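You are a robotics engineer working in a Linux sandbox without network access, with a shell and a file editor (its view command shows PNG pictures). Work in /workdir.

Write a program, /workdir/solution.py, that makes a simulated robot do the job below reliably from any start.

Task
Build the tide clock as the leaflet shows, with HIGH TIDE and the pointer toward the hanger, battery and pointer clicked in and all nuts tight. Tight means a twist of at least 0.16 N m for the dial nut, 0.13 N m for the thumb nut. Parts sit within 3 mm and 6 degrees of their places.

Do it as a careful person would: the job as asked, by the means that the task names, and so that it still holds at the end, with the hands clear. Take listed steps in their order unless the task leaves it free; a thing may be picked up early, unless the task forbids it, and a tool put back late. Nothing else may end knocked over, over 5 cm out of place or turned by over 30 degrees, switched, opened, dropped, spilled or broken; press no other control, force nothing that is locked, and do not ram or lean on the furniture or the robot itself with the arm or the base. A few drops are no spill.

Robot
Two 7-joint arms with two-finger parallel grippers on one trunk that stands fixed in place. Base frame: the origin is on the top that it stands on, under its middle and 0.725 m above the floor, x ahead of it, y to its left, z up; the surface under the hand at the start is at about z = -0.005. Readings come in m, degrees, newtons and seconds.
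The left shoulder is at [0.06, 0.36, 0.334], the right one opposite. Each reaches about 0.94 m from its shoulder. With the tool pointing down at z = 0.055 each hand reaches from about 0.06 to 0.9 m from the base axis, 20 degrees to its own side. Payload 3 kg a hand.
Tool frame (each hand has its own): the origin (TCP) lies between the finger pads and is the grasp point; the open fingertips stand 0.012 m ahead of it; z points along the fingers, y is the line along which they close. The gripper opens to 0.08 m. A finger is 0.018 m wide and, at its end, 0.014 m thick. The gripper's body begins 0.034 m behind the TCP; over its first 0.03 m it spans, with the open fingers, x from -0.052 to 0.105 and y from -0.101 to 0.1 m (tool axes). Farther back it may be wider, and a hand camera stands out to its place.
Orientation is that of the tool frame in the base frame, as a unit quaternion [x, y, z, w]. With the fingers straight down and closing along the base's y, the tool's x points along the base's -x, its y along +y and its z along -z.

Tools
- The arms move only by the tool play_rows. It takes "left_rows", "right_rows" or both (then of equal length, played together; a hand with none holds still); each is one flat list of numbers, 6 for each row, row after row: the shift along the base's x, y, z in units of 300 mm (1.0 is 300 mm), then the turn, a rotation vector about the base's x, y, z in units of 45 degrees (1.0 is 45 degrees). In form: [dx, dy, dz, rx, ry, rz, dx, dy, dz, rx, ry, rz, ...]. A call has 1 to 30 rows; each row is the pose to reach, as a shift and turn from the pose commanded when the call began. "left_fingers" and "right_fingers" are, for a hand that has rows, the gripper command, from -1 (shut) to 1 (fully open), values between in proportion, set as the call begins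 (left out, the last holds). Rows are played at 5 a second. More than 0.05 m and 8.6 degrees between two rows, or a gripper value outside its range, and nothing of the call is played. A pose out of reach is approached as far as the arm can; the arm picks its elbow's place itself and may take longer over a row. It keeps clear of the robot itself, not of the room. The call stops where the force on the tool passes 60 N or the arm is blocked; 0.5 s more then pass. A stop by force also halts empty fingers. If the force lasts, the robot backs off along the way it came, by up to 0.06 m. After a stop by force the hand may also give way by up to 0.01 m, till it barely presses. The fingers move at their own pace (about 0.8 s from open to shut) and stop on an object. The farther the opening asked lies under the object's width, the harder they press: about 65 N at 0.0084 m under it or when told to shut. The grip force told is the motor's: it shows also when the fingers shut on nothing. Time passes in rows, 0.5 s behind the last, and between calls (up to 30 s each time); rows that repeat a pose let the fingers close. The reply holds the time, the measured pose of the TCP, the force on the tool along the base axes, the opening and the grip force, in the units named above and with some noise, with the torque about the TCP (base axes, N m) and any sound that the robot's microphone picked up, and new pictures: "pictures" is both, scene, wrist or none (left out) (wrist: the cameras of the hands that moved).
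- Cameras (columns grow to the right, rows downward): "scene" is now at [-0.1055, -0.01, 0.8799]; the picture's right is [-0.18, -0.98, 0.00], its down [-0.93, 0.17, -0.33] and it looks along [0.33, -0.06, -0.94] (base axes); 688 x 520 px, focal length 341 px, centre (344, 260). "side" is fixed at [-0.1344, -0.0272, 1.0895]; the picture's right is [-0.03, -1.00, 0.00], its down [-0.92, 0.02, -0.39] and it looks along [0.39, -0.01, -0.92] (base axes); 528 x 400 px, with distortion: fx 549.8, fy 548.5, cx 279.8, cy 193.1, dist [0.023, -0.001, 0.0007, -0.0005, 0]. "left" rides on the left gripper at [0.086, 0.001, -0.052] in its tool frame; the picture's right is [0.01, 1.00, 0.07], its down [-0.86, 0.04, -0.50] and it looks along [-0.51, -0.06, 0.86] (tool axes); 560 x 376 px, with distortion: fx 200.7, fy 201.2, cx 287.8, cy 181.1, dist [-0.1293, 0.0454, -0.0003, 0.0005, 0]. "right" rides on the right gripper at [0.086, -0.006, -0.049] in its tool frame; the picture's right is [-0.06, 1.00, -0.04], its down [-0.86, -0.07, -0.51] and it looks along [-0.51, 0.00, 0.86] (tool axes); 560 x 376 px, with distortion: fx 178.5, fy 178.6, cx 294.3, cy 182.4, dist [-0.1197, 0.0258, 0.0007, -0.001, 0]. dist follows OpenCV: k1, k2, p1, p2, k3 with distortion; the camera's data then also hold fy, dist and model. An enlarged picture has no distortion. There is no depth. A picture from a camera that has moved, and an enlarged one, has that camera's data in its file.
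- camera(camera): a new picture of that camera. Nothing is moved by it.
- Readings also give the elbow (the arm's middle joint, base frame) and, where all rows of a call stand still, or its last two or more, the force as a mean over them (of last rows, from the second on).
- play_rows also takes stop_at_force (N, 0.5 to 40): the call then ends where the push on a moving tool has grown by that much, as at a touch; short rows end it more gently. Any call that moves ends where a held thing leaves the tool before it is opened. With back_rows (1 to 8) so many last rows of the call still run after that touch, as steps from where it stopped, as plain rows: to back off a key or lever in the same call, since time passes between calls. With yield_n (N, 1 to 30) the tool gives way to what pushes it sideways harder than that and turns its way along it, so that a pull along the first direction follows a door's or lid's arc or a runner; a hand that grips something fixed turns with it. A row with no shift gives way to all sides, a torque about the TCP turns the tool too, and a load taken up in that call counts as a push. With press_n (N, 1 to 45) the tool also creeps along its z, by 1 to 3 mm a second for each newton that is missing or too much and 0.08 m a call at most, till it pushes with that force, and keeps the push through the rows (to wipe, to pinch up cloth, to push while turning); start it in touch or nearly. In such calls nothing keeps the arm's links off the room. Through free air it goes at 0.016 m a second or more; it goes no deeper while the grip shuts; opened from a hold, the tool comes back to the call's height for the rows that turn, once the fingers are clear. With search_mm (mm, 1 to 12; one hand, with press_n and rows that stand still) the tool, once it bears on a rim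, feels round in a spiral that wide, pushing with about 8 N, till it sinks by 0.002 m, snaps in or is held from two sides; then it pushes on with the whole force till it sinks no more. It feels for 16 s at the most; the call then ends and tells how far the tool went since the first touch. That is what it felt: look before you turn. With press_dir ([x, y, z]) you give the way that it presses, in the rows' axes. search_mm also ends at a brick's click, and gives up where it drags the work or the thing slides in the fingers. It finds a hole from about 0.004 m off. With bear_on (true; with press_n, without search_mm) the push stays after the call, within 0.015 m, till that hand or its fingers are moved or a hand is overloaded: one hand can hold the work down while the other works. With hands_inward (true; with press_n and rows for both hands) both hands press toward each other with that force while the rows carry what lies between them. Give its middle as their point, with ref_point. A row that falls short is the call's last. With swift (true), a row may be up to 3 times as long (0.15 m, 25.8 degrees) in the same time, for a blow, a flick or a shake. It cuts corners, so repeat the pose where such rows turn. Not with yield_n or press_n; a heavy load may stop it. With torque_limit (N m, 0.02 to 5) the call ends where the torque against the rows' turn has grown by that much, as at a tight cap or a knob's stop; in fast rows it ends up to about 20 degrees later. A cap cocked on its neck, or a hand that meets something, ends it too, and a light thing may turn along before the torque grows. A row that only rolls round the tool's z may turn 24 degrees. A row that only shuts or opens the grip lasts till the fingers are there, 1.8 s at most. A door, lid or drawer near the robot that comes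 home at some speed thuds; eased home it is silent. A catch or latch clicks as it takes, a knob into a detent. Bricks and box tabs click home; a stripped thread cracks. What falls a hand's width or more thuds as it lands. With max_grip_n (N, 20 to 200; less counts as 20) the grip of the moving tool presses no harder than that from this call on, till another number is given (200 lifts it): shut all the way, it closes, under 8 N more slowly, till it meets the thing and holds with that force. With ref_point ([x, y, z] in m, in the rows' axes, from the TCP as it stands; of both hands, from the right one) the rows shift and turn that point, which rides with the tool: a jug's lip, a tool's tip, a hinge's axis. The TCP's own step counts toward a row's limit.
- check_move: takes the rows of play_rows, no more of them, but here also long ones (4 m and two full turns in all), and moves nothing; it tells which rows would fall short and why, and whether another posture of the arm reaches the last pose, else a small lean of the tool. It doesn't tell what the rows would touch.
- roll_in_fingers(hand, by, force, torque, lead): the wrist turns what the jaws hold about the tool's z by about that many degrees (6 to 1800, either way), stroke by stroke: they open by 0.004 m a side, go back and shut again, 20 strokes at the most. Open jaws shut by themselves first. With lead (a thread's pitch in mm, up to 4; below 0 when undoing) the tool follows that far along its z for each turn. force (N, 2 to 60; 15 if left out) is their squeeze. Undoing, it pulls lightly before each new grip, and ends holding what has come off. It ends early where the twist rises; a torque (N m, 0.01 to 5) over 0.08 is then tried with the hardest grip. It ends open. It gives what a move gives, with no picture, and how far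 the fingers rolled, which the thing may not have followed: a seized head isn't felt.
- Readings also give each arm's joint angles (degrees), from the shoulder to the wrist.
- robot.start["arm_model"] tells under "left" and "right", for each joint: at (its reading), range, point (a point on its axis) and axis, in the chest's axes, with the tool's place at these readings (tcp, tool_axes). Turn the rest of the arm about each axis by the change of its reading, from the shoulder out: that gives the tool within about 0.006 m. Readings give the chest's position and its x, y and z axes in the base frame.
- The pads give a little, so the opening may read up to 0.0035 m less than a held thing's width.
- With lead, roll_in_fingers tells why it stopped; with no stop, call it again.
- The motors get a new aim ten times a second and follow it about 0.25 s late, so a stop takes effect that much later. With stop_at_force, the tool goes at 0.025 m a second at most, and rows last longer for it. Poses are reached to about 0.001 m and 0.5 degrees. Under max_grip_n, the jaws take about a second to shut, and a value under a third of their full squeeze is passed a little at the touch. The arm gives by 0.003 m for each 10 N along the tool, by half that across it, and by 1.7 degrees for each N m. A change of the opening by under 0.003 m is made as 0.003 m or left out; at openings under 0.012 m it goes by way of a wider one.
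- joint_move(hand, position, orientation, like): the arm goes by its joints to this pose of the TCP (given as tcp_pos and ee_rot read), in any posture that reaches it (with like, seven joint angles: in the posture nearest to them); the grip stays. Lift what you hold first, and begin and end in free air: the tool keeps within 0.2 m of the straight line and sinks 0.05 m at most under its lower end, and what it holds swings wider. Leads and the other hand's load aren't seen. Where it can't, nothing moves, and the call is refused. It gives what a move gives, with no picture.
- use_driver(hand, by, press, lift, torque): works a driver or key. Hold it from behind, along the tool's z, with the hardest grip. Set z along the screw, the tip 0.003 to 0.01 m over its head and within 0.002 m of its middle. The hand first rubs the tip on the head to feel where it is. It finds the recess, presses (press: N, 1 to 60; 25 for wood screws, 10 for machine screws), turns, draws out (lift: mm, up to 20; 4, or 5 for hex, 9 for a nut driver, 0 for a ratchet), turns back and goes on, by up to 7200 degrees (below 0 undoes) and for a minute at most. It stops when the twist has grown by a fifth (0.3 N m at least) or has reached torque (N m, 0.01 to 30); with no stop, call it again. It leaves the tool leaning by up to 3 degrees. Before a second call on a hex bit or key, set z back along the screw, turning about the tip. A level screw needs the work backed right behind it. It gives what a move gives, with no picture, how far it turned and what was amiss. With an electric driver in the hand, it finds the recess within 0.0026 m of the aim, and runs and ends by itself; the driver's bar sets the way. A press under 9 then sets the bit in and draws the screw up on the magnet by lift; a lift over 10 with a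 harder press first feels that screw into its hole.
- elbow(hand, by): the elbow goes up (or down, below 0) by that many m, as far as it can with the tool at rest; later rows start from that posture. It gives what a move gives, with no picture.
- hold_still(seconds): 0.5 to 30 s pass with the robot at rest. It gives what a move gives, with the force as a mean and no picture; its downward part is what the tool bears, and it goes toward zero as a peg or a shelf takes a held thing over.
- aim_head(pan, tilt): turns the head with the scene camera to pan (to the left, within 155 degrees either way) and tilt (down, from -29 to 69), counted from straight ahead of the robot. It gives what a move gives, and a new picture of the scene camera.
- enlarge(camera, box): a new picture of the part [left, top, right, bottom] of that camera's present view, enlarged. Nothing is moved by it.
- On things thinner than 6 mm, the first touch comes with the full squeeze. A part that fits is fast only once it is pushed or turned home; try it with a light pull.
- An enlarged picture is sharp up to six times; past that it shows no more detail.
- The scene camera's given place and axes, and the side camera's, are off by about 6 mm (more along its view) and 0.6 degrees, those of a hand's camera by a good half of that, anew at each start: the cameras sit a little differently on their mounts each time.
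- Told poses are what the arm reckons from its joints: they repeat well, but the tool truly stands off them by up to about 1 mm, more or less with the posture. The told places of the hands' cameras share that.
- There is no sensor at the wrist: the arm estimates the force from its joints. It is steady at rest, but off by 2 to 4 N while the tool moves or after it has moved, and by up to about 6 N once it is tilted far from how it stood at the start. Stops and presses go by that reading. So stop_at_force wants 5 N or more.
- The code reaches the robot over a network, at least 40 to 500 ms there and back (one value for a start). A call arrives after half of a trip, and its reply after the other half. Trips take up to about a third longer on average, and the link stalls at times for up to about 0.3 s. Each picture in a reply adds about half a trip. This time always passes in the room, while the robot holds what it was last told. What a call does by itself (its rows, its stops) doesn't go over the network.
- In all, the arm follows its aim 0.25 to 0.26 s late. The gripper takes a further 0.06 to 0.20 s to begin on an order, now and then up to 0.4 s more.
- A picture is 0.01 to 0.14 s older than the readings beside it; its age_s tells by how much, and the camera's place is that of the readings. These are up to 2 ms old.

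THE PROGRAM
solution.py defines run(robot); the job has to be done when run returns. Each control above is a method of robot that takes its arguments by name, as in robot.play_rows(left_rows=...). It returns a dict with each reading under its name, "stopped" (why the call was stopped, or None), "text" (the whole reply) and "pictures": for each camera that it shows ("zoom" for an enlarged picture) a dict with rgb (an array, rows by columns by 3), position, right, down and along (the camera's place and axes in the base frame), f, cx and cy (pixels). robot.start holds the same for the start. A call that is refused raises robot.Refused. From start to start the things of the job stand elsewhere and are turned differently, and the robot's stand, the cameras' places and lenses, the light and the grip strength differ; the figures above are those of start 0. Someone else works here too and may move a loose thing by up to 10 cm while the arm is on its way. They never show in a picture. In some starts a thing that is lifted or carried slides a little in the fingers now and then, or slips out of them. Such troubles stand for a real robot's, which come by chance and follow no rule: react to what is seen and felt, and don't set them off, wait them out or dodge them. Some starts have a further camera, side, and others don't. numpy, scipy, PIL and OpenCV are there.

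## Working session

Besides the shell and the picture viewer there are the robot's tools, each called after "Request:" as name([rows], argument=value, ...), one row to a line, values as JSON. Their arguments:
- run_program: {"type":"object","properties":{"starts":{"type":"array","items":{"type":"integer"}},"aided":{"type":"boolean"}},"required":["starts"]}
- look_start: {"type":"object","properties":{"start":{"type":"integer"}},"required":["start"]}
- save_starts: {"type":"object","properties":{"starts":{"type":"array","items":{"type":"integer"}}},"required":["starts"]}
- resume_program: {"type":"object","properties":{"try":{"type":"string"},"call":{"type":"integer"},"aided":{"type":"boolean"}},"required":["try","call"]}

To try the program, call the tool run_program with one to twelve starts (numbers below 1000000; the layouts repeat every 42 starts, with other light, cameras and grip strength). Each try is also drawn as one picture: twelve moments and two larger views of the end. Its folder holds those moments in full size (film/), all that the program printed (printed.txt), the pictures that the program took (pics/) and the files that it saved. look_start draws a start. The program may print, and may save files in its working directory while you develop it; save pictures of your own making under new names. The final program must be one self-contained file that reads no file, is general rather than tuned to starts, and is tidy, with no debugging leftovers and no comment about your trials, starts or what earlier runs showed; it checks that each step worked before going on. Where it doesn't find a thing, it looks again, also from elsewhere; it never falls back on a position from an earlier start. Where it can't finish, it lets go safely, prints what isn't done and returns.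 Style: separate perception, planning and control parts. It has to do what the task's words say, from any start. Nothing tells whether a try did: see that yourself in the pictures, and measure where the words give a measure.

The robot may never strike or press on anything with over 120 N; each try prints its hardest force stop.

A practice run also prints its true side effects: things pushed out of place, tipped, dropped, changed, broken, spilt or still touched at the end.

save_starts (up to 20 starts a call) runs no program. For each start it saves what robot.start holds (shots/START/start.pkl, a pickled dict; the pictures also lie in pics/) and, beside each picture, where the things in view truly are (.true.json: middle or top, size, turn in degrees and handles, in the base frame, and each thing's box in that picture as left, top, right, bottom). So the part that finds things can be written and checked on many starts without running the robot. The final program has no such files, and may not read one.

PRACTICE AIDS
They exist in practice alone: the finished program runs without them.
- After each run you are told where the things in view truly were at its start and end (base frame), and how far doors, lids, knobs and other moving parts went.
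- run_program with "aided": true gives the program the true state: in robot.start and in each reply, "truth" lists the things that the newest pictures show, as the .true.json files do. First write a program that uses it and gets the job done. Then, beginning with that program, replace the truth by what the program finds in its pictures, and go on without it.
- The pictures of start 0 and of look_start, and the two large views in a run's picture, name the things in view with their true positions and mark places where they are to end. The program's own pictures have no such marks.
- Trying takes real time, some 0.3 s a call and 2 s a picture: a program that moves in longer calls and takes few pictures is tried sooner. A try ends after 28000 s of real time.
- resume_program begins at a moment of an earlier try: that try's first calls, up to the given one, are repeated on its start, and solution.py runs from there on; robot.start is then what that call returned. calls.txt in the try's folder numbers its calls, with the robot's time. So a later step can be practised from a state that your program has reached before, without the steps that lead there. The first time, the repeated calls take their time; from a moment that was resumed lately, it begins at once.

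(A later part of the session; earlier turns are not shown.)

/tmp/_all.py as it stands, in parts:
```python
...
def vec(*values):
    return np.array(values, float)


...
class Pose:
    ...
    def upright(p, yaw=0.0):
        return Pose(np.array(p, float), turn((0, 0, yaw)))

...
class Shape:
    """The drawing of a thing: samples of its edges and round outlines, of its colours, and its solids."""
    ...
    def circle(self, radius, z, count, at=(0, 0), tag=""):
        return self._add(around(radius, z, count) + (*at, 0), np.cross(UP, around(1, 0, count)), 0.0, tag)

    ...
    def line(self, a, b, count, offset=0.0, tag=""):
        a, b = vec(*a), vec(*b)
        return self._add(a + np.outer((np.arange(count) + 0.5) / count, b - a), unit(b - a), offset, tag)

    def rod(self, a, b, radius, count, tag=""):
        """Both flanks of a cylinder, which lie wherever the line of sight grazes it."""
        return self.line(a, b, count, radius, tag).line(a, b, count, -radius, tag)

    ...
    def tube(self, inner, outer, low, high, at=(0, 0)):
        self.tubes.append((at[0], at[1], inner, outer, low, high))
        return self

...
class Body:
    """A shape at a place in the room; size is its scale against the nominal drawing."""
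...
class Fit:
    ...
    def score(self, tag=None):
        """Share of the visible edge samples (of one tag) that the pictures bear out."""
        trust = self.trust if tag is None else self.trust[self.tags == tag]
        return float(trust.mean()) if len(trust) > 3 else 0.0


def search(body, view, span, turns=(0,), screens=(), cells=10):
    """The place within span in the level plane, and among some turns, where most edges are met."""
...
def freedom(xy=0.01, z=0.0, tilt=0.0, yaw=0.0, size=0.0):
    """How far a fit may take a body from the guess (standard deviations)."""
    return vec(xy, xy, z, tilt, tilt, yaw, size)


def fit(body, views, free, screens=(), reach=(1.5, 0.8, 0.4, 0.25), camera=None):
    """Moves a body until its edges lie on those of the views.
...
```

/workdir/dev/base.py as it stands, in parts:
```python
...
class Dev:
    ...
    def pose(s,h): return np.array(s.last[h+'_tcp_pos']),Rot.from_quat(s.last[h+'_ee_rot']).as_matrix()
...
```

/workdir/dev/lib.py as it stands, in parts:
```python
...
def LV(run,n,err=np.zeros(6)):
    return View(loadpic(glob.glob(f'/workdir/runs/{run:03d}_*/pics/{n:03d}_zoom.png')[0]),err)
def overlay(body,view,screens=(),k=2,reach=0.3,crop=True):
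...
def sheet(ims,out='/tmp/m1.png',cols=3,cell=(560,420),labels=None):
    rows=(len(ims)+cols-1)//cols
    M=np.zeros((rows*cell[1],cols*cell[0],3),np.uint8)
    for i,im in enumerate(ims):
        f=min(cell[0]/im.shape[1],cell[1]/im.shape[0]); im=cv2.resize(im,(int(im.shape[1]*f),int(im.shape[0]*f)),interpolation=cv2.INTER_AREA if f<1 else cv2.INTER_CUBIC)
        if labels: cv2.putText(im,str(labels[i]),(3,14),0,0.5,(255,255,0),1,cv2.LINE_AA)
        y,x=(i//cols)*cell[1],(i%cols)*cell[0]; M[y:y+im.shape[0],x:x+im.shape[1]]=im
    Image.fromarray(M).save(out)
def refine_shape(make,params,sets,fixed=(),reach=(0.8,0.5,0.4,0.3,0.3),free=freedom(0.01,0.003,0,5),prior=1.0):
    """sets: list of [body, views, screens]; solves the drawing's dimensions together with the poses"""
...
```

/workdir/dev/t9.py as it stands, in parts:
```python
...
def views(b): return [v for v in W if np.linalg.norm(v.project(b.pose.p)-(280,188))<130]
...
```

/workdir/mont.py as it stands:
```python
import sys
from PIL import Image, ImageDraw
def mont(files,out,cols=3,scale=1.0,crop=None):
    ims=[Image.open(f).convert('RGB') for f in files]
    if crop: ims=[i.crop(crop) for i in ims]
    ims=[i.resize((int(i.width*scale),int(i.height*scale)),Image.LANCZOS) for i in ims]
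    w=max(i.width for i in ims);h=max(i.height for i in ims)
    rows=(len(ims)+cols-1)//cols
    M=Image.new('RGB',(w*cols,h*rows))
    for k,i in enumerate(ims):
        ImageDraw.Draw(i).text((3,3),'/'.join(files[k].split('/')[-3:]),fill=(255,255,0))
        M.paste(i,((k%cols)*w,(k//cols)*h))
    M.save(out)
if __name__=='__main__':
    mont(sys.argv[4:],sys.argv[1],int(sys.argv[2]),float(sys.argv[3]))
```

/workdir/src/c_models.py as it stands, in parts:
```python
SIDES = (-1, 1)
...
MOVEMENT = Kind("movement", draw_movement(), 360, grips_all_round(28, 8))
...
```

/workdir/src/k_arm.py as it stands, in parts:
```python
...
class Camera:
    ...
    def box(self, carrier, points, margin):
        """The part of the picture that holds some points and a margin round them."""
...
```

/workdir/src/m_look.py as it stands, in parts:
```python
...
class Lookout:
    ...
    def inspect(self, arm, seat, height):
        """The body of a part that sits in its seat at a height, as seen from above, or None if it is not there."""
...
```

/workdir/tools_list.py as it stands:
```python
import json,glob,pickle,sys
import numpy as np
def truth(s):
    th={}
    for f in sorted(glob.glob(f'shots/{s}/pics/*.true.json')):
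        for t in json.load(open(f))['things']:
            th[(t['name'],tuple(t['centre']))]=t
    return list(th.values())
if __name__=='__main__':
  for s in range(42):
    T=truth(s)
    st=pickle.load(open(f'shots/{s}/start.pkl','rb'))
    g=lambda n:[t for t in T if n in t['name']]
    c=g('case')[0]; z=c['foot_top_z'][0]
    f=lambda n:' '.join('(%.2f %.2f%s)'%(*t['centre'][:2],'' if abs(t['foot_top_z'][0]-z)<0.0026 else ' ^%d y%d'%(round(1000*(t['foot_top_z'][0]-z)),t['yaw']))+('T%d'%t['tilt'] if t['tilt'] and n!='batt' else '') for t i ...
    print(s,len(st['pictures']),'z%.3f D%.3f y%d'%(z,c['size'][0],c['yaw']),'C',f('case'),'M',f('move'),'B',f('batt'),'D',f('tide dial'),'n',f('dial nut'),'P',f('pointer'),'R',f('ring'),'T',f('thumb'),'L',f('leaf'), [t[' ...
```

```bash
cd /workdir && cat src/p_job.py dev/hooks.py dev/x_log.py dev/x_once.py lg build.py
```

```text
# ======================================================================================
# Control: the job
# ======================================================================================

THREAD_PITCH = 1.0 * MM
LAST_GAP = 0.45 * MM  # from this height above its seat a nut is turned in small steps
RUNNING_FORCE, HOLDING_FORCE, MOST_CLICK_FORCE = 6.0, 30.0, 52.0
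TIGHT_TWIST = 0.25
PROBE_OFFSETS = np.vstack([around(0.6, 0, 6), around(1.2, 0, 10), around(1.9, 0, 14)]) * MM
TRIES_PER_STEP = 6


class Builder:
    """Puts the parts into the clock, one at a time."""

    def __init__(self, robot):
        self.robot = robot
        self.room = Room(find_table(View(robot.start["pictures"]["scene"], np.zeros(6)), NOMINAL_LEVEL))
        self.arms = {hand: Arm(robot, hand, self.room) for hand in HANDS}
        self.lookout = Lookout(robot, self.room, self.arms)
        self.move = None

    def candidates(self, thing, seat):
        """Moves for a thing, the best first; a change of hands counts against a move."""
        def cost(move):
            arm = self.arms[move.hand]
            return move.cost + 0.6 * arm.parked + 0.4 * (not arm.calibrated)
        direct = sorted(moves_into_clock(self.room, thing, seat), key=cost)
        yield from (move for move in direct if move.cost < 3)
        yield from moves_to_table(self.room, thing, seat)
        yield from (move for move in direct if move.cost >= 3)

    def within_reach(self, arm, thing, move):
        bulk = Bulk(move.width + SLACK_TO_TAKE)
        taking, leaving = tool_pose(thing.body, move.grip), tool_pose(move.goal, move.grip)
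        onward = next(self.room.routes(arm.hand, taking, leaving, bulk), None)
        return bool(onward and arm.way(taking, bulk, onward))

    def choose(self, thing, seat):
        """A move that the robot can make, planned on a close look by the hand that is to make it, and that look."""
        views, refused = {}, set()
        for _ in range(80):
            move = next((m for m in self.candidates(thing, seat) if (m.hand, m.grip, m.into_clock) not in refused), None)
            if not move:
                break
            arm = self.lookout.use(move.hand)
            if not self.within_reach(arm, thing, move):
                refused.add((move.hand, move.grip, move.into_clock))
            elif arm in views:
                return move, views[arm]
            else:
                views = {arm: self.lookout.study(arm, thing, tool_pose(thing.body, move.grip), move.width + SLACK_TO_TAKE)}
        raise Setback(f"no hand can get at the {thing.kind.name}")

    def holds(self, arm):
        return max(self.move.width - 4.5 * MM, 1 * MM) < arm.opening < self.move.width + 2.5 * MM

    def take(self, arm, thing, from_above):
        room, move = self.room, self.move
        pose = tool_pose(thing.body, move.grip)
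        hover = max(thing.body.top + 0.004 - thing.body.to_room(move.grip.spot)[2], 0.016)
        if not arm.travel(pose.raised(hover), move.width + SLACK_TO_TAKE):
            raise Setback(f"there is no way to the {thing.kind.name}")
        thing.body, score = triangulate(thing, room.level, from_above, arm.look(thing.body.edges, 0.012), arm.screens)
        if score < 0.35:
            raise Setback(f"the {thing.kind.name} is no longer under the hand")
        move.grip = raised_over_rest(room, thing, [move.grip])[0]
        pose = tool_pose(thing.body, move.grip)
        arm.go(pose.at_height(arm.aim.p[2]))
        if arm.feel_down(pose.p[2], 2.5 * MM):
            raise Setback(f"the fingers met something above the {thing.kind.name}")
        arm.set_fingers(0.0)
        if not self.holds(arm):
            raise Setback(f"the fingers did not close on the {thing.kind.name}")
        held = thing.body.at(arm.pose.inverse() @ thing.body.pose)
        arm.load = Thing(thing.kind, held.at(held.pose.shifted(held.to_room(move.grip.spot) * (0, -1, 0))))
        room.loose.remove(thing)
        arm.rise()

    def let_go(self, arm):
        arm.ease_off()
        arm.set_fingers(self.move.width + SLACK_TO_LEAVE)
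        arm.load = None
        arm.rise(0.02)

    def set_down(self, arm, goal):
        """Puts the load on the table."""
        pose = tool_pose(goal, self.move.grip)
        if not arm.travel(pose.raised(0.02)):
            return False
        arm.feel_down(pose.p[2] - 0.006)
        self.room.loose.append(Thing(arm.load.kind, goal))
        self.let_go(arm)
        return True

    def seat_pose(self, arm, seat, height):
        """The tool's pose that holds the load upright over its seat, its foot at a height in the case's drawing."""
        wanted, held = self.room.seated(seat).pose, arm.load.body.pose
        planned, symmetry = self.move.goal.pose.yaw, seat.kind.symmetry
        yaw = planned + wrap(wanted.yaw - planned, symmetry) if symmetry else planned
        foot = wanted.at_height(self.room.clock.body.to_room((0, 0, height))[2]).p
        R = turn((0, 0, yaw)) @ held.R.T if symmetry else pointing_down(yaw + self.move.grip.yaw)
        return Pose(foot - R @ held.p, R)

    def bring_over(self, arm, seat):
        for _ in range(3):
            if not arm.travel(self.seat_pose(arm, seat, CASE.shape.height).raised(0.018)):
                raise Setback(f"there is no way to the clock with the {seat.name}")
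            if self.lookout.track_clock(arm):
                break
            self.lookout.study(arm, self.room.clock, arm.aim)
        else:
            raise Setback("the clock is not under the hand")
        if not self.holds(arm) or not self.lookout.line_up(arm, seat):
            raise Setback(f"the {seat.name} has slipped in the fingers")

    def lower_into(self, arm, seat):
        """Lowers the load until it rests at its landing height, probing round if it stops higher."""
        pose = self.seat_pose(arm, seat, seat.landing)
        deep_enough = pose.p[2] + 1.6 * MM
        arm.go(self.seat_pose(arm, seat, seat.entry).raised(0.004))
        arm.feel_down(pose.p[2] - 2.5 * MM)
        for offset in PROBE_OFFSETS:
            if arm.pose.p[2] < deep_enough:
                return
            caught = arm.pose.p[2]
            arm.follow([arm.aim.at_height(caught + 2 * MM), pose.shifted(offset).at_height(caught + 2 * MM)])
            arm.feel_down(pose.p[2] - 2.5 * MM, 1 * MM)
        raise Setback(f"the {seat.name} does not go into its place")

    def push_home(self, arm, z):
        """Presses harder and harder until something clicks or the tool is down at a height."""
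        for force in np.linspace(10, MOST_CLICK_FORCE, 7):
            if "snap" in arm.sounds or "click" in arm.sounds:
                return True
            arm.bear_down(force)
        return "snap" in arm.sounds or "click" in arm.sounds or arm.pose.p[2] < z + 0.8 * MM

    def press_battery(self, arm, seat):
        room, battery = self.room, self.room.seated(seat)
        for pose in poses_to_press(room, arm.hand, battery.to_room((0, -4, 14)), battery.pose.yaw + vec(90, 270)):
            if arm.travel(pose.raised(0.026), 0.0):
                arm.go(pose.raised(0.01))
                arm.feel_down(pose.p[2] - 0.002)
                clicked = self.push_home(arm, pose.p[2])
                arm.rise(0.02)
                return clicked
        return False

    def tighten(self, arm, seat, span):
        """Turns a nut step by step while holding the clock down with it; tells whether it came tight."""
        arm.set_fingers(0.0)
        arm.bear_down(HOLDING_FORCE)
        twists, tight = [], False
        for _ in range(int(span / 22.5)):
            arm.roll(-22.5)
            twists.append(arm.twist)
            tight = self.lookout.watch_turning(arm, seat) > 2.5
            if tight or arm.twist - np.median(twists) > TIGHT_TWIST:
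                break
        loaded = arm.twist
        arm.ease_off()
        arm.set_fingers(self.move.width + SLACK_TO_TAKE)
        return tight or loaded - arm.twist > TIGHT_TWIST

    def screw_down(self, arm, seat):
        """Runs a nut, which the hand holds on its thread, down stroke by stroke and tightens it."""
        room, still, opening = self.room, np.zeros(3), self.move.width + SLACK_TO_TAKE
        gap, idle_strokes, holding = room.gap(seat), 0, True
        while idle_strokes < 5:
            point = tool_pose(room.seated(seat), self.move.grip).p
            low, high = stroke_range(room, arm.hand, point, opening)
            yaw = Posture(arm.hand, arm.aim).yaw
            if holding:
                back = high - yaw
                arm.ease_off()
                arm.roll(back, first=[still])
            else:
                back = (high - yaw) // 45 * 45
                arm.roll(back, first=[still], last=[point - arm.aim.p], opening=opening)
            holding, span = False, yaw + back - low
            free = min(span, (gap - LAST_GAP) / THREAD_PITCH * 360)
            advance = max(free, 0) / 360 * THREAD_PITCH
            if free > 40:
                push = UP * RUNNING_FORCE * GIVE
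                arm.roll(-free, first=[still, -push], last=[push - UP * advance], opening=0.0)
            elif self.tighten(arm, seat, span):
                return
            before, gap = gap, self.lookout.gauge_nut(arm, seat, advance)
            idle_strokes = 0 if before - gap > max(0.4 * advance, 0.1 * MM) else idle_strokes + 1
        raise Setback(f"the {seat.name} does not go down its thread")

    def fit_part(self, seat):
        room, lookout = self.room, self.lookout
        for _ in range(3):
            thing = lookout.find(seat.kind)
            self.move, view = self.choose(thing, seat)
            arm = self.arms[self.move.hand]
            self.take(arm, thing, view)
            if self.move.into_clock:
                break
            if not self.set_down(arm, self.move.goal):
                raise Setback(f"there is no way to a free place with the {seat.name}")
        else:
            raise Setback(f"the {seat.name} cannot be taken so that it fits")
        self.bring_over(arm, seat)
        arm.sounds = ""
        self.lower_into(arm, seat)
        clicked = True
        if seat.kind in (DIAL_NUT, THUMB_NUT):
            room.build_in(seat, room.seated(seat).at(room.seated(seat).pose.at_height(arm.carried.pose.p[2])))
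            arm.load = None
            self.screw_down(arm, seat)
        elif seat.kind is POINTER:
            clicked = self.push_home(arm, self.seat_pose(arm, seat, seat.place[2]).p[2])
        self.let_go(arm)
        if seat.kind is BATTERY:
            clicked = self.press_battery(arm, seat)
        room.build_in(seat, lookout.inspect(arm, seat, seat.place[2]))
        if seat not in room.fitted or not clicked:
            raise Setback(f"the {seat.name} does not sit as it should")

    def free_hands(self):
        """Leaves both hands empty, open and above the table."""
        for arm in self.arms.values():
            if arm.parked:
                continue
            if arm.load and self.holds(arm):
                arm.rise()
                goals = resting_places(self.room, arm.hand, arm.load, self.move.grip)
                any(self.set_down(arm, goal) for goal in itertools.islice(goals, 8))
            elif self.move:
                self.let_go(arm)

    def attempt(self, step):
        """Does a step, starting over with a new survey after a setback; tells whether it got done."""
        for again in range(TRIES_PER_STEP):
            try:
                if again:
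                    self.free_hands()
                    self.lookout.survey()
                step()
                return True
            except (Setback, self.robot.Refused) as setback:
                print(f"Setback: {setback}")
        return False

    def begin(self):
        for arm in self.arms.values():
            arm.play(straight(arm.aim, arm.aim.at_height(max(arm.aim.p[2], 0.36))))
        self.lookout.survey()

    def finish(self):
        self.free_hands()
        for arm in self.arms.values():
            arm.park()


def run(robot):
    builder = Builder(robot)
    undone = list(SEATS)
    if builder.attempt(builder.begin):
        while undone and builder.attempt(lambda: builder.fit_part(undone[0])):
            undone.pop(0)
    builder.attempt(builder.finish)
    print("Not done: " + ", ".join(seat.name for seat in undone) if undone else "The tide clock is built.")


import sys,time,pickle,traceback,os,numpy as np,cv2
SKIP=('left_','right_','chest','head','clock','left joints','right joints')
def go(G,robot,main,stop_on_setback=False):
    log=open('log.txt','w',buffering=1); t0=time.time(); N=[0]; TR={}; depth=[0]; clock=[0]; out=sys.stdout
    def L(*a): print('%3d %4.0f'%(N[0],clock[0]),*a,file=log)
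    G['L']=L; G['TR']=TR; G['N']=N
    def P(*a): L('PRINT',*a); print('[%d]'%N[0],*a,file=out)
    G['print']=P
    f3=lambda v,k=1000:'['+' '.join('%.1f'%(x*k) for x in v)+']'
    class Proxy:
        start=robot.start; Refused=robot.Refused
        def __reduce__(s): return (int,())
        def __getattr__(s,name):
            def call(**kw):
                N[0]+=1
                try: o=getattr(robot,name)(**kw)
                except robot.Refused as e: L('  . REFUSED',name,e); raise
                clock[0]=o.get('clock',clock[0])
                if o.get('truth') is not None: TR[N[0]]=o['truth']
                h=kw.get('hand') or next((h for h in('left','right') if h+'_rows' in kw),None)
                ex=' | '.join(l for l in o['text'].split('\n') if not l.startswith(SKIP)).replace("the force on the tool changed by as much as was asked; the commanded pose now lies on the row's line, as far along as the tool got",'FORCE')
                if name=='check_move': L('  . check',h,'ok' if 'every row' in ex else ex[:260])
                elif h: L('  .',name[:5],h[0],len(kw.get(h+'_rows',()))//6,f3(o[h+'_tcp_pos']),'F',f3(o[h+'_ft_force'],1),'Tz',o[h+'_ft_torque'][2],'w%.1f'%(o[h+'_grip_width']*1e3),'q',np.round(o[h+'_joint angles']).astype(int).tolist(),ex[:200])
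                else: L('  .',name,kw.get('camera',''))
                return o
            return call
    fits=[]; _fit=G['fit']
    def fit(body,views,free,screens=(),**k):
        F=_fit(body,views,free,screens,**k); fits.append((F,views,list(screens),body)); return F
    G['fit']=fit
    _look=G['Camera'].look
    def look(s,*a,**k): v=_look(s,*a,**k); v.n=N[0]; return v
    G['Camera'].look=look
    OFF={'case':('wooden clock case',-21),'movement':('clock movement',4),'dial':('tide dial',0),'ring':('porthole ring',0),'battery':('clock battery',0),'dial nut':('dial nut',0),'pointer':('clock pointer',-17),'thumb nut':('thumb nut',0)}
    def kindname(b): return next((k.name for k in G['KINDS'] if k.shape is b.shape),'leaflet' if b.shape is G['LEAFLET'] else 'case')
    def err(b,n=None):
        name=kindname(b)
        if name not in OFF or not TR: return ''
        T=[t for k in ([n] if n in TR else sorted(TR)[-5:]) for t in TR[k] if t['name']==OFF[name][0]]
        if not T: return 'no-truth'
        d=lambda t:b.pose.p-np.array([*(np.array(t['centre'])+G['heading'](t['yaw']+90)*OFF[name][1]*b.size*.001)[:2],t['centre'][2]-.007*b.size if name=='battery' else t['foot_top_z'][0]])
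        t=min(T,key=lambda t:np.linalg.norm(d(t))); sym=0 if 'nut' in name else 180 if name=='ring' else 360
        return 'ERR'+f3(d(t))+(' y%.1f'%G['wrap'](b.pose.yaw-t['yaw'],sym) if sym else '')+(' truetilt%d'%t['tilt'] if t['tilt'] else '')
    G['err']=err
    def show(b): return '%s %s yaw%.1f'%(kindname(b),f3(b.pose.p),b.pose.yaw)+(' tilt%.1f'%b.pose.tilt if b.pose.tilt>0.01 else '')
    def save(tag,F):
        os.makedirs('ov',exist_ok=True); ims={}
        for f,views,screens,_ in F:
            for v in views:
                im=ims.setdefault(getattr(v,'n',0),cv2.resize(v.rgb,None,fx=1.5,fy=1.5,interpolation=cv2.INTER_CUBIC))
                t=G['Trace'](f.body,v,screens)
                if len(t.index):
                    for p,q in zip(t.pixels,t.nearest_edges(.0003)[1]):
                        c=((p+0.5)*1.5-0.5)*16; cv2.circle(im,(int(c[0]),int(c[1])),18,(0,255,0) if q>0.4 else (255,0,255),-1,cv2.LINE_AA,4)
        for n,im in ims.items(): cv2.imwrite('ov_%03d_%s.jpg'%(n,tag),im[...,::-1],[1,88])
    def hook(owner,name,mode):
        f=owner[name] if isinstance(owner,dict) else getattr(owner,name)
        def w(*a,**k):
            i=len(fits)
            if mode=='step': L('>>',name,*[getattr(x,'name',None) or getattr(getattr(x,'kind',None),'name','') for x in a[1:]],'real%.0f'%(time.time()-t0))
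            if name=='fit_part':
                B=a[0]; G['BUILDER']=B
                class Pk(pickle.Pickler):
                    def persistent_id(s,o): return ids.get(id(o))
                ids={id(o):k for k,o in consts().items()}; Pk(open('state_%d.pkl'%N[0],'wb')).dump((B,a[1]))
            r=None
            try: r=f(*a,**k); return r
            finally:
                F=fits[i:]
                if mode=='fits':
                    for x,v,_,b0 in F: L(' ',name,show(x.body),'d',f3(x.body.pose.p-b0.pose.p),'sc%.2f n%d'%(x.score(),len(x.trust)),err(x.body,v[-1].n))
                    save(name,F)
                if name=='find_again':
                    th=a[2]; L(' ',name,r,show(th.body),'sc%.2f'%th.score,err(th.body,a[3].n)); save(name,[x for x in F if x[0].body is th.body] or F[-1:])
                if name=='gather':
                    for th in a[0].room.things: L('  seen',show(th.body),'sc%.2f'%th.score,err(th.body))
                if name=='calibrate':
                    L('  calib',a[1].hand,f3(a[1].camera.error[:3]),np.round(a[1].camera.error[3:],2),'size%.4f level%.1f'%(a[0].room.size,a[0].room.level*1e3),['%.2f'%x[0].score() for x in F[-8:]],err(a[0].room.clock.body)); save(name,[x for x in F if len(x[1])>2][-1:])
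                if name=='choose' and r: m=r[0]; L('  move',m.hand,'clock' if m.into_clock else 'table',np.round(m.grip.spot,1),m.grip.yaw,'pitch',m.grip.pitch,'cost%.2f'%m.cost)
                if name in('gauge_nut','watch_turning','tighten','push_home'): L('  =',name,r if r is None or isinstance(r,(bool,np.bool_)) else '%.2f'%(r*(1e3 if name=='gauge_nut' else 1)))
                if name=='lower_into' and a[1].load: L('  landed at %.2f'%a[0].room.clock.body.to_drawing(a[1].carried.pose.p)[2],'off',f3(a[1].carried.pose.p-a[0].room.seated(a[2]).pose.p))
                if name=='fit_part': del fits[:]
        if isinstance(owner,dict): owner[name]=w
        else: setattr(owner,name,w)
    proxy=Proxy()
    def consts():
        C={'robot':proxy}
        for k,o in G.items():
            if isinstance(o,type) and o.__module__==G['Pose'].__module__: C[k]=o
        for k in (G['CASE'],*G['KINDS']): C['kind '+k.name]=k; C['shape '+k.name]=k.shape
        for s in G['SEATS']: C['seat '+s.name]=s
        return C
    def restore(path):
        C=consts()
        class U(pickle.Unpickler):
            def persistent_load(s,k): return C[k]
        N[0]=int(path.split('_')[-1][:-4]); return U(open(path,'rb')).load()
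    G['restore']=restore
    for n in('track_clock','line_up','inspect','watch_turning','gauge_nut'): hook(G['Lookout'],n,'fits')
    hook(G,'triangulate','fits')
    for n in('find_again','gather'): hook(G['Lookout'],n,'')
    for n in('survey','search_table','calibrate','study'): hook(G['Lookout'],n,'step')
    for n in('fit_part','choose','take','set_down','bring_over','lower_into','press_battery','push_home','screw_down','tighten','free_hands'):
        if hasattr(G['Builder'],n): hook(G['Builder'],n,'step')
    try: main(proxy)
    except Exception: P(traceback.format_exc()[-900:])
    L('END real%.0f'%(time.time()-t0)); pickle.dump(TR,open('truth.pkl','wb'))
_run=run
def run(robot):
    import sys; sys.path.insert(0,'/workdir/dev')
    import hooks
    hooks.go(globals(),robot,_run)
TRIES_PER_STEP=1
#!/bin/bash
f=$(ls -d /workdir/runs/$1*/ | head -1)log.txt
awk -v a=${2:-0} -v b=${3:-99999} '$1>=a && $1<=b' $f | if [ -z "$4" ]; then grep -v '   \. \|inspect case'; else sed 's/ q \[[^]]*\]//'; fi | cut -c1-${W:-170}
import glob,sys
s=''.join(open(f).read() for f in sorted(glob.glob('/workdir/src/*.py')))
for f in sys.argv[1:]: s+=open(f).read()
open('/workdir/solution.py','w').write(s.rstrip()+'\n'); compile(s,'solution.py','exec')
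```

```bash
cd /workdir && cat dev/lib.py dev/t9.py dev/ed.py; ./lg 024 | head -70; ls runs/024_start2 runs/024_start2/pics
```

```text
import glob,json,sys,os
_src=''.join(open(f).read() for f in sorted(glob.glob('/workdir/src/*.py')))
open('/tmp/_all.py','w').write(_src)
exec(compile(_src,'/tmp/_all.py','exec'))
from PIL import Image
np.set_printoptions(precision=4,suppress=True,linewidth=160)
def loadpic(f):
    p=json.load(open(f.replace('.png','.json'))); p['rgb']=np.array(Image.open(f).convert('RGB')); return p
def LV(run,n,err=np.zeros(6)):
    return View(loadpic(glob.glob(f'/workdir/runs/{run:03d}_*/pics/{n:03d}_zoom.png')[0]),err)
def overlay(body,view,screens=(),k=2,reach=0.3,crop=True):
    im=cv2.resize(view.rgb,None,fx=k,fy=k,interpolation=cv2.INTER_CUBIC)
    P=[]
    for b in (body if isinstance(body,list) else [body]):
        t=Trace(b,view,screens)
        if not len(t.index): continue
        o,w=t.nearest_edges(reach*MM)
        for p,q in zip(t.pixels,w):
            c=((p+0.5)*k-0.5); P.append(c)
            cv2.circle(im,(int(c[0]*16),int(c[1]*16)),20,(0,255,0) if q>0.4 else (255,0,255),-1,cv2.LINE_AA,4)
    if crop and P:
        P=np.array(P);a=np.maximum(P.min(0)-30,0).astype(int);b=(P.max(0)+30).astype(int)
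        im=im[a[1]:b[1],a[0]:b[0]]
    return im
def sheet(ims,out='/tmp/m1.png',cols=3,cell=(560,420),labels=None):
    rows=(len(ims)+cols-1)//cols
    M=np.zeros((rows*cell[1],cols*cell[0],3),np.uint8)
    for i,im in enumerate(ims):
        f=min(cell[0]/im.shape[1],cell[1]/im.shape[0]); im=cv2.resize(im,(int(im.shape[1]*f),int(im.shape[0]*f)),interpolation=cv2.INTER_AREA if f<1 else cv2.INTER_CUBIC)
        if labels: cv2.putText(im,str(labels[i]),(3,14),0,0.5,(255,255,0),1,cv2.LINE_AA)
        y,x=(i//cols)*cell[1],(i%cols)*cell[0]; M[y:y+im.shape[0],x:x+im.shape[1]]=im
    Image.fromarray(M).save(out)
def refine_shape(make,params,sets,fixed=(),reach=(0.8,0.5,0.4,0.3,0.3),free=freedom(0.01,0.003,0,5),prior=1.0):
    """sets: list of [body, views, screens]; solves the drawing's dimensions together with the poses"""
    from scipy.optimize import least_squares
    names=[k for k in params if k not in fixed]; params=dict(params); p0=dict(params)
    act=np.flatnonzero(free)
    for r in reach:
        sh=make(**params); obs=[]
        for i,S in enumerate(sets):
            S[0]=Body(sh,S[0].pose,S[0].size)
            for v in S[1]:
                t=Trace(S[0],v,S[2] if len(S)>2 else ())
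                if not len(t.index): continue
                o,w=t.nearest_edges(r*MM); obs.append((i,t,o,w))
        def unpack(x):
            P=dict(params); P.update({k:params[k]+x[j] for j,k in enumerate(names)})
            sh=make(**P); B=[]
            for i,S in enumerate(sets):
                st=np.zeros(7); st[act]=x[len(names)+i*len(act):][:len(act)]*free[act]*0.1
                B.append(Body(sh,S[0].pose,S[0].size).nudged(st))
            return P,B
        def res(x):
            P,B=unpack(x); out=[np.array([(P[k]-p0[k])/prior for k in names]),x[len(names):]*0.1]
            for i,t,o,w in obs:
                b=B[i]; px=t.view.project(b.to_room(b.shape.outline(b.to_drawing(t.view.pose.p))[t.index]))
                out.append((((px-t.pixels)*t.across).sum(1)-o)*np.sqrt(w))
            return np.concatenate(out)
        sol=least_squares(res,np.zeros(len(names)+len(sets)*len(act)),loss='soft_l1',f_scale=0.5,max_nfev=8,diff_step=None)
        params,B=unpack(sol.x)
        for S,b in zip(sets,B): S[0]=b
    print({k:round(float(v),2) for k,v in params.items()},'trust %.2f'%np.concatenate([o[3] for o in obs]).mean(),'rms %.2f'%np.sqrt(np.mean(sol.fun**2)))
    return params
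import pickle
NAMES={'wooden clock case':(CASE,-21),'clock movement':(MOVEMENT,4),'tide dial':(DIAL,0),'porthole ring':(RING,0),'clock battery':(BATTERY,0),'dial nut':(DIAL_NUT,0),'clock pointer':(POINTER,-17),'thumb nut':(THUMB_NUT,0)}
SC=np.load('/workdir/dev/scales.npy')
def truebody(t,s):
    k,o=NAMES[t['name']]; p=vec(*t['centre'])+heading(t['yaw']+90)*o*s*MM
    p[2]=t['centre'][2]-0.007*s if k is BATTERY else t['foot_top_z'][0]
    return k,Body(k.shape,Pose.upright(p,t['yaw']),s)
def zooms(d): return [View(loadpic(f),np.zeros(6)) for f in sorted(glob.glob(d+'/pics/*zoom.png'))]
from lib import *
os.chdir('/workdir'); sys.path.insert(0,'.')
from tools_list import truth
CAM=vec(.003,.003,.004,.4,.4,.4)
V=[LV(6,n) for n in(4,7,10,12)]
F=fit(Body(CASE.shape,Pose.upright((0.3435,0.1085,-0.008),-89),1.0),V,freedom(0.01,0.0003,0,3),reach=(4,3,2,1.5,1,0.6,0.4),camera=(vec(0,0,-.003,0,0,0),CAM))
E=F.camera_error; print(E,F.score())
T=[truebody(t,1.0) for t in truth(6) if 'leaf' not in t['name']]
W=[LV(6,n,E) for n in(14,17,19,22,24,27,29,32,34,38,40,43,45,47,50,52,55)]
def views(b): return [v for v in W if np.linalg.norm(v.project(b.pose.p)-(280,188))<130]
if __name__=='__main__':
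  ims=[]
  def bat(r=7,x0=-25.2,x1=11,x2=24,x3=25.2,rb=2.6):
    shape = Shape().rod((-24, 0, 7), (23, 0, 7), r, 24).hoop(rb, (x3, 0, 7), 10)
    for x in (x0,x1,x2): shape.hoop(r, (x, 0, 7), 28)
    for wide, high in ((6.3, 2.5), (4.8, 4.8), (2.5, 6.3)): shape.box((-24.8, -wide, 7 - high), (23.5, wide, 7 + high))
    return shape
  def poi(R=6.5,zc=6.5,rb=6.5,bw=3,zb=1.7,tip=52,tail=18,sh=35.7,tw=4,tn=2.7,z0=0.1):
    s=Shape().tube(0,6.2,0,7.5).tube(0,5,0,10).box((-2.7,-17.7,0.2),(2.7,36,1.5)).box((-0.3,36,.2),(0.3,50,1.5)).rod((0,0,1),(0,0,6),R,8).circle(R,0.3,24)
    s._add(np.tile(vec(0,0,zc),(32,1)),around(1,0,32),rb,'')
    s.line((-3,-tail,zb),(3,-tail,zb),5)
    for a in SIDES: s.line((a*bw,8,zb),(a*bw,sh,zb),14).line((a*bw,sh,1),(0,tip,1),10).line((a*tn,-7,zb),(a*tw,-tail,zb),6)
    return s
  import inspect
  for k,b in T:
    if k in(BATTERY,POINTER):
        V=views(b); b=fit(search(b,V[0],0.003),V,freedom(.01,.001,0,3)).body; f=bat if k is BATTERY else poi
        S=[[b,V]]; refine_shape(f,{k:v.default for k,v in inspect.signature(f).parameters.items()},S,free=freedom(.01,.0005,0,3))
        ims+=[overlay(S[0][0],v) for v in V]
  sheet(ims,cols=3,cell=(560,380))
def sub(p,a,b):
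    p='/workdir/src/'+p if '/' not in p else p
    s=open(p).read(); assert s.count(a)==1,(p,s.count(a),a); open(p,'w').write(s.replace(a,b))
def between(p,a,b,new):
    p='/workdir/src/'+p if '/' not in p else p
    s=open(p).read(); i=s.index(a); j=s.index(b,i+1) if b else len(s); open(p,'w').write(s[:i]+new+s[j:])
  2    2 >> survey real2
 17    9   seen case [398.5 -58.2 -5.0] yaw-133.5 sc0.64 ERR[9.3 -1.5 3.0] y0.5
 17    9   seen ring [440.5 -291.0 -5.0] yaw32.2 sc0.89 ERR[9.5 -2.0 3.0] y-0.8
 17    9   seen dial [362.6 238.5 -5.0] yaw-94.6 sc0.92 ERR[10.6 -0.5 3.0] y-0.6
 17    9   seen movement [322.2 98.7 -5.0] yaw-59.4 sc0.78 ERR[9.8 -0.3 3.0] y-0.4
 17    9   seen battery [174.0 150.1 -5.0] yaw-54.8 sc0.85 ERR[9.0 0.1 2.9] y-0.8 truetilt11
 17    9   seen pointer [252.1 -175.0 -5.0] yaw-139.3 sc0.90 ERR[8.0 -0.6 3.0] y-0.3
 17    9   seen thumb nut [257.3 18.1 -5.0] yaw0.0 sc0.89 ERR[8.3 -0.9 3.0]
 17    9   seen thumb nut [216.1 -102.3 -5.0] yaw0.0 sc0.89 ERR[8.1 -0.3 3.0]
 17    9   seen dial nut [316.8 -363.5 -5.0] yaw0.0 sc0.88 ERR[7.8 -1.5 3.0]
 17    9   seen rest [256.4 196.8 -5.0] yaw96.8 sc0.86 
 17    9 >> fit_part movement real32
 17    9 >> choose movement movement real32
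 17    9 >> calibrate  real33
 17    9 >> study  case   real33
 20   30   find_again True case [395.4 -56.9 -5.0] yaw-134.4 sc0.52 ERR[6.3 -0.2 3.0] y-0.4
 35   50   calib right [-0.5 -0.6 -8.0] [ 0.15 -0.38 -0.05] size0.9745 level-7.8 ['0.88', '0.83', '0.83', '0.87', '0.88', '0.86', '0.89', '0.68'] ERR[-0.5 -0.5 0.2] y0.4
 36   50 >> study  movement   real62
 39   53   find_again True movement [312.1 98.8 -7.8] yaw-59.3 sc0.74 ERR[-0.3 -0.2 0.2] y-0.3
 40   53   move right clock [ 0  0 28] 0 pitch 0.0 cost0.06
 40   53 >> take  movement  real66
 43   55   triangulate movement [311.9 98.7 -6.8] yaw-58.8 d [-0.1 -0.0 1.0] sc0.58 n317 ERR[-0.4 -0.3 1.2] y0.2
 43   55   triangulate movement [311.8 98.7 -6.8] yaw-58.8 d [-0.1 0.0 0.0] sc0.71 n172 ERR[-0.5 -0.3 1.2] y0.2
 47   61 >> bring_over  movement real73
 50   64   track_clock case [388.6 -57.4 -7.6] yaw-133.6 d [-0.1 -0.1 0.1] sc0.86 n198 ERR[-0.6 -0.6 0.4] y0.4
 51   64   line_up movement [389.4 -57.3 73.7] yaw-133.8 tilt0.3 d [0.3 -0.2 -0.1] sc0.59 n109 ERR[-0.4 0.4 0.7] y0.2
 51   64   line_up movement [389.8 -56.4 72.4] yaw-133.9 tilt0.2 d [0.7 0.7 -1.4] sc0.63 n112 ERR[0.0 1.3 -0.6] y0.1
 51   64 >> lower_into  movement real78
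 54   68   landed at 6.90 off [0.2 0.4 0.9]
 58   71   track_clock case [388.2 -57.2 -8.0] yaw-133.8 d [0.3 0.2 -0.4] sc0.87 n245 ERR[-1.1 -0.4 -0.0] y0.2
 59   71   inspect movement [388.9 -57.4 -2.2] yaw-133.2 d [0.2 0.2 0.0] sc0.66 n176 ERR[0.1 0.3 -0.2] y0.8
 59   71 >> fit_part battery real87
 59   71 >> choose battery battery real87
 60   71 >> study  battery   real87
 69   75   find_again True battery [164.2 150.7 -7.8] yaw-54.4 sc0.80 ERR[-0.8 0.7 0.1] y-0.4 truetilt11
 70   75   move right clock [-18.8   0.    4. ] 0 pitch 0.0 cost1.02
 70   75 >> take  battery  real93
 73   78   triangulate battery [164.9 151.2 -8.0] yaw-54.6 d [0.8 0.6 -0.2] sc0.43 n209 ERR[-0.1 1.2 -0.1] y-0.6 truetilt11
 73   78   triangulate battery [164.1 150.6 -2.1] yaw-54.3 d [0.0 0.5 -0.2] sc0.29 n209 ERR[-0.9 0.6 5.8] y-0.3 truetilt11
 73   78   triangulate battery [164.9 151.2 -8.0] yaw-54.6 d [-0.0 0.0 0.0] sc0.66 n110 ERR[-0.1 1.2 -0.1] y-0.6 truetilt11
 77   83 >> bring_over  battery real100
 80   86   track_clock case [387.7 -57.3 -7.9] yaw-134.1 d [0.3 -0.2 0.1] sc0.74 n388 ERR[-1.6 -0.5 0.1] y-0.1
 81   86   line_up battery [373.8 -43.7 73.6] yaw-134.0 tilt0.7 d [-0.2 -0.3 -0.3] sc0.80 n89 ERR[0.8 0.3 -0.6] y-0.0 truetilt11
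 81   86   line_up battery [373.6 -43.9 73.8] yaw-134.1 tilt1.2 d [0.2 0.0 -0.1] sc0.83 n89 ERR[0.6 0.1 -0.4] y-0.1 truetilt11
 81   86   line_up movement [389.2 -57.6 -2.0] yaw-133.5 d [0.9 0.0 0.0] sc0.56 n174 ERR[0.4 0.1 -0.0] y0.5
 81   86 >> lower_into  battery real105
 84   90   landed at 23.29 off [0.4 0.5 6.6]
 87   93 >> press_battery  battery real114
 92  100 >> push_home   real121
 95  102   = push_home True
 97  104   track_clock case [388.6 -57.7 -8.0] yaw-133.8 d [0.2 0.3 -0.1] sc0.66 n398 ERR[-0.7 0.0 -0.0] y0.2
 98  104   inspect battery [373.2 -41.9 8.1] yaw-133.9 d [0.3 -0.0 0.0] sc0.72 n97 ERR[-0.8 1.1 -1.1] y0.1 truetilt11
 98  104 PRINT Setback: the battery does not sit as it should
 98  104 >> free_hands real128
104  113 PRINT Not done: battery, dial, dial nut, pointer, ring, first thumb nut, second thumb nut
104  113 END real135
runs/024_start2:
calls.txt
film
film.png
log.txt
ov
ov_020_calibrate.jpg
ov_020_find_again.jpg
ov_023_calibrate.jpg
ov_026_calibrate.jpg
ov_029_calibrate.jpg
ov_035_calibrate.jpg
ov_039_find_again.jpg
ov_039_triangulate.jpg
ov_043_triangulate.jpg
ov_050_track_clock.jpg
ov_051_line_up.jpg
ov_058_inspect.jpg
ov_058_track_clock.jpg
ov_059_inspect.jpg
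ov_069_find_again.jpg
ov_069_triangulate.jpg
ov_073_triangulate.jpg
ov_080_track_clock.jpg
ov_081_line_up.jpg
ov_097_inspect.jpg
ov_097_track_clock.jpg
ov_098_inspect.jpg
pics
printed.txt
solution.py
state_17.pkl
state_59.pkl
truth.pkl

runs/024_start2/pics:
000_left.json
000_left.png
000_right.json
000_right.png
000_scene.json
000_scene.png
000_side.json
000_side.png
010_scene.json
010_scene.png
011_zoom.json
011_zoom.png
012_zoom.json
012_zoom.png
013_zoom.json
013_zoom.png
014_zoom.json
014_zoom.png
015_zoom.json
015_zoom.png
016_zoom.json
016_zoom.png
017_zoom.json
017_zoom.png
019_zoom.json
019_zoom.png
023_zoom.json
023_zoom.png
027_zoom.json
027_zoom.png
030_zoom.json
030_zoom.png
034_zoom.json
034_zoom.png
041_zoom.json
041_zoom.png
045_zoom.json
045_zoom.png
050_zoom.json
050_zoom.png
058_zoom.json
058_zoom.png
059_zoom.json
059_zoom.png
068_zoom.json
068_zoom.png
069_zoom.json
069_zoom.png
079_zoom.json
079_zoom.png
084_zoom.json
084_zoom.png
092_zoom.json
092_zoom.png
093_zoom.json
093_zoom.png
112_zoom.json
112_zoom.png
113_zoom.json
113_zoom.png
```

```bash
cd /workdir && python mont.py /tmp/m1.png 3 1.1 runs/024_start2/pics/{045,050,059,069,093,113}_zoom.png && echo ok
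```

```text
ok
```

View /tmp/m1.png

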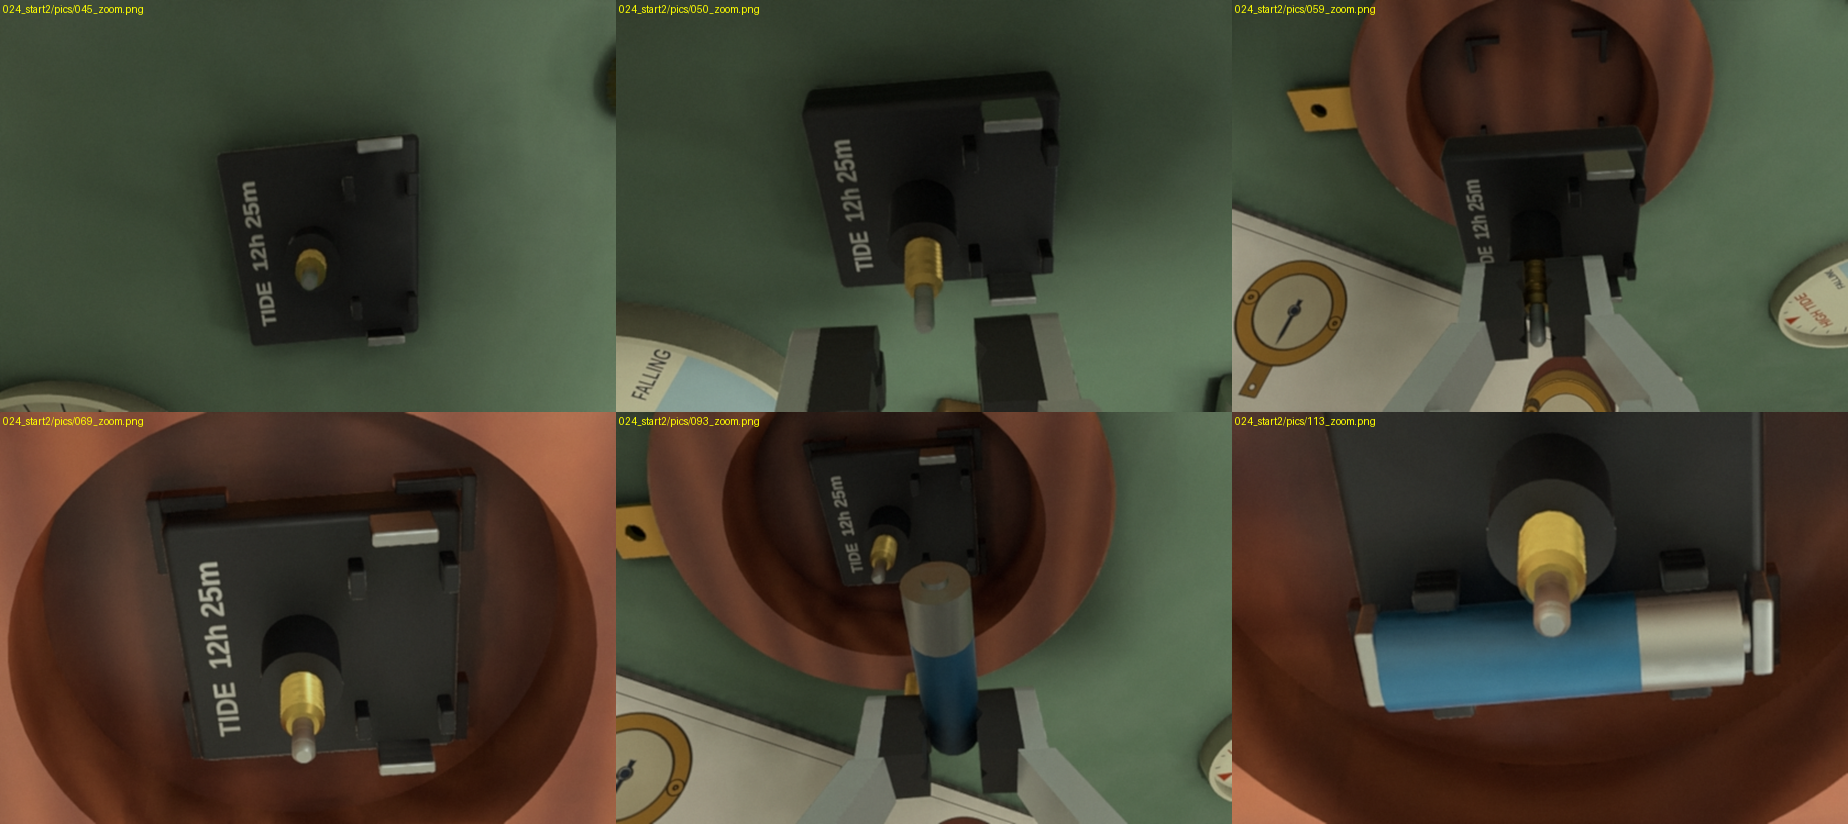

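```bash
cd /workdir/dev && cat > t10.py <<'E'
from t9 import *
import inspect
E2=vec(-.0005,-.0006,-.008,.15,-.38,-.05)
def mov(hx=29,y0=-33,y1=25,h=10,f=1.8,rb=8,zb=26,ru=4,zu=38,rp=2,zp=48,c0=25.7,c1=28.3,cy=6,cz=20,yb=-21):
    s = Shape().box((-hx+0.9, y0+0.9, 0), (hx-0.9, y1-0.9, h-0.9)).box((-hx+0.3, y0+0.3, 2), (hx-0.3, y1-0.3, h-2))
    s.tube(0, rb-.2, 0, zb).rod((0, 0, 11), (0, 0, 25), rb, 6).circle(rb, zb, 24)
    s.tube(0, ru-.3, 0, zu).rod((0, 0, 27), (0, 0, 37), ru, 10, "shaft").circle(ru, zb, 16, tag="shaft").circle(ru, zu, 16, tag="shaft")
    s.tube(0, rp-.3, 0, zp-1).rod((0, 0, 39), (0, 0, 46), rp, 8, "shaft").circle(rp, zu, 12, tag="shaft").circle(rp-.2,zp-.3,12)
    for z in (f,h-f):
        for x in (-hx+f,hx-f): s.rod((x,-30,z),(x,22,z),f,14)
        for y in (y0+f,y1-f): s.rod((-26,y,z),(26,y,z),f,14)
    for a in SIDES:
        s.box((a * (c0+.2), yb-cy+.2, 10), (a * (c1-.2), yb+cy-.2, cz-.1))
        for x in (c0,c1): s.line((a * x, -26, cz), (a * x, -16, cz), 6)
        for y in (yb-cy,yb+cy): s.line((a * 26.2, y, cz), (a * 27.8, y, cz), 2)
        for b in SIDES: s.box((a * 14, b * 7.4 - 21, 10), (a * 20, b * 10.3 - 21, 18))
    return s
k,b=[t for t in T if t[0] is MOVEMENT][0]
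V=views(b); b=fit(search(b,V[0],0.003),V,freedom(.01,.0,0,3)).body
V2=[LV(24,n,E2) for n in (45,50)]; V3=[LV(24,n,E2) for n in (69,93)]
S=[[b,V],[Body(MOVEMENT.shape,Pose.upright((.312,.0988,-.0078),-59),.9745),V2],[Body(MOVEMENT.shape,Pose.upright((.3889,-.0574,-.002),-133.3),.9745),V3[:1]]]
refine_shape(mov,{k:v.default for k,v in inspect.signature(mov).parameters.items()},S,free=freedom(.01,.0001,0,3))
ims=[]
for b,V in S:
    print(b.pose.p,b.pose.yaw)
    for v in V:
        F=fit(b,[v],freedom(yaw=3)); print('   ',(F.body.pose.p-b.pose.p)*1e3,F.score())
        ims.append(overlay(b,v))
sheet(ims,cols=3,cell=(560,480))
E
python t10.py
```

```text
[-0.0001 -0.0007 -0.0063  0.0813  0.1853  0.004 ] 0.8684187381572628
{'hx': 28.71, 'y0': -32.73, 'y1': 24.96, 'h': 10.97, 'f': 1.1, 'rb': 8.05, 'zb': 27.08, 'ru': 4.02, 'zu': 38.1, 'rp': 2.02, 'zp': 47.67, 'c0': 25.7, 'c1': 28.51, 'cy': 6.02, 'cz': 20.37, 'yb': -21.01} trust 0.42 rms 0.56
[ 0.223   0.4427 -0.0085] -118.56575505210574
    [-0.7833 -0.0899  0.    ] 0.3347862270289694
    [0.033  0.1016 0.    ] 0.475686374217209
    [ 0.8337 -0.9524  0.    ] 0.22974769457692304
    [ 1.1857 -0.7393  0.    ] 0.19739535568415262
[ 0.312   0.0986 -0.0073] -59.479752577372516
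    [ 0.1314 -0.0159  0.    ] 0.5704005894235894
    [-0.1234  0.1503  0.    ] 0.5443690515622441
[ 0.3886 -0.0578 -0.0022] -134.0580566180013
    [0.025  0.0238 0.    ] 0.5933053105398778
```

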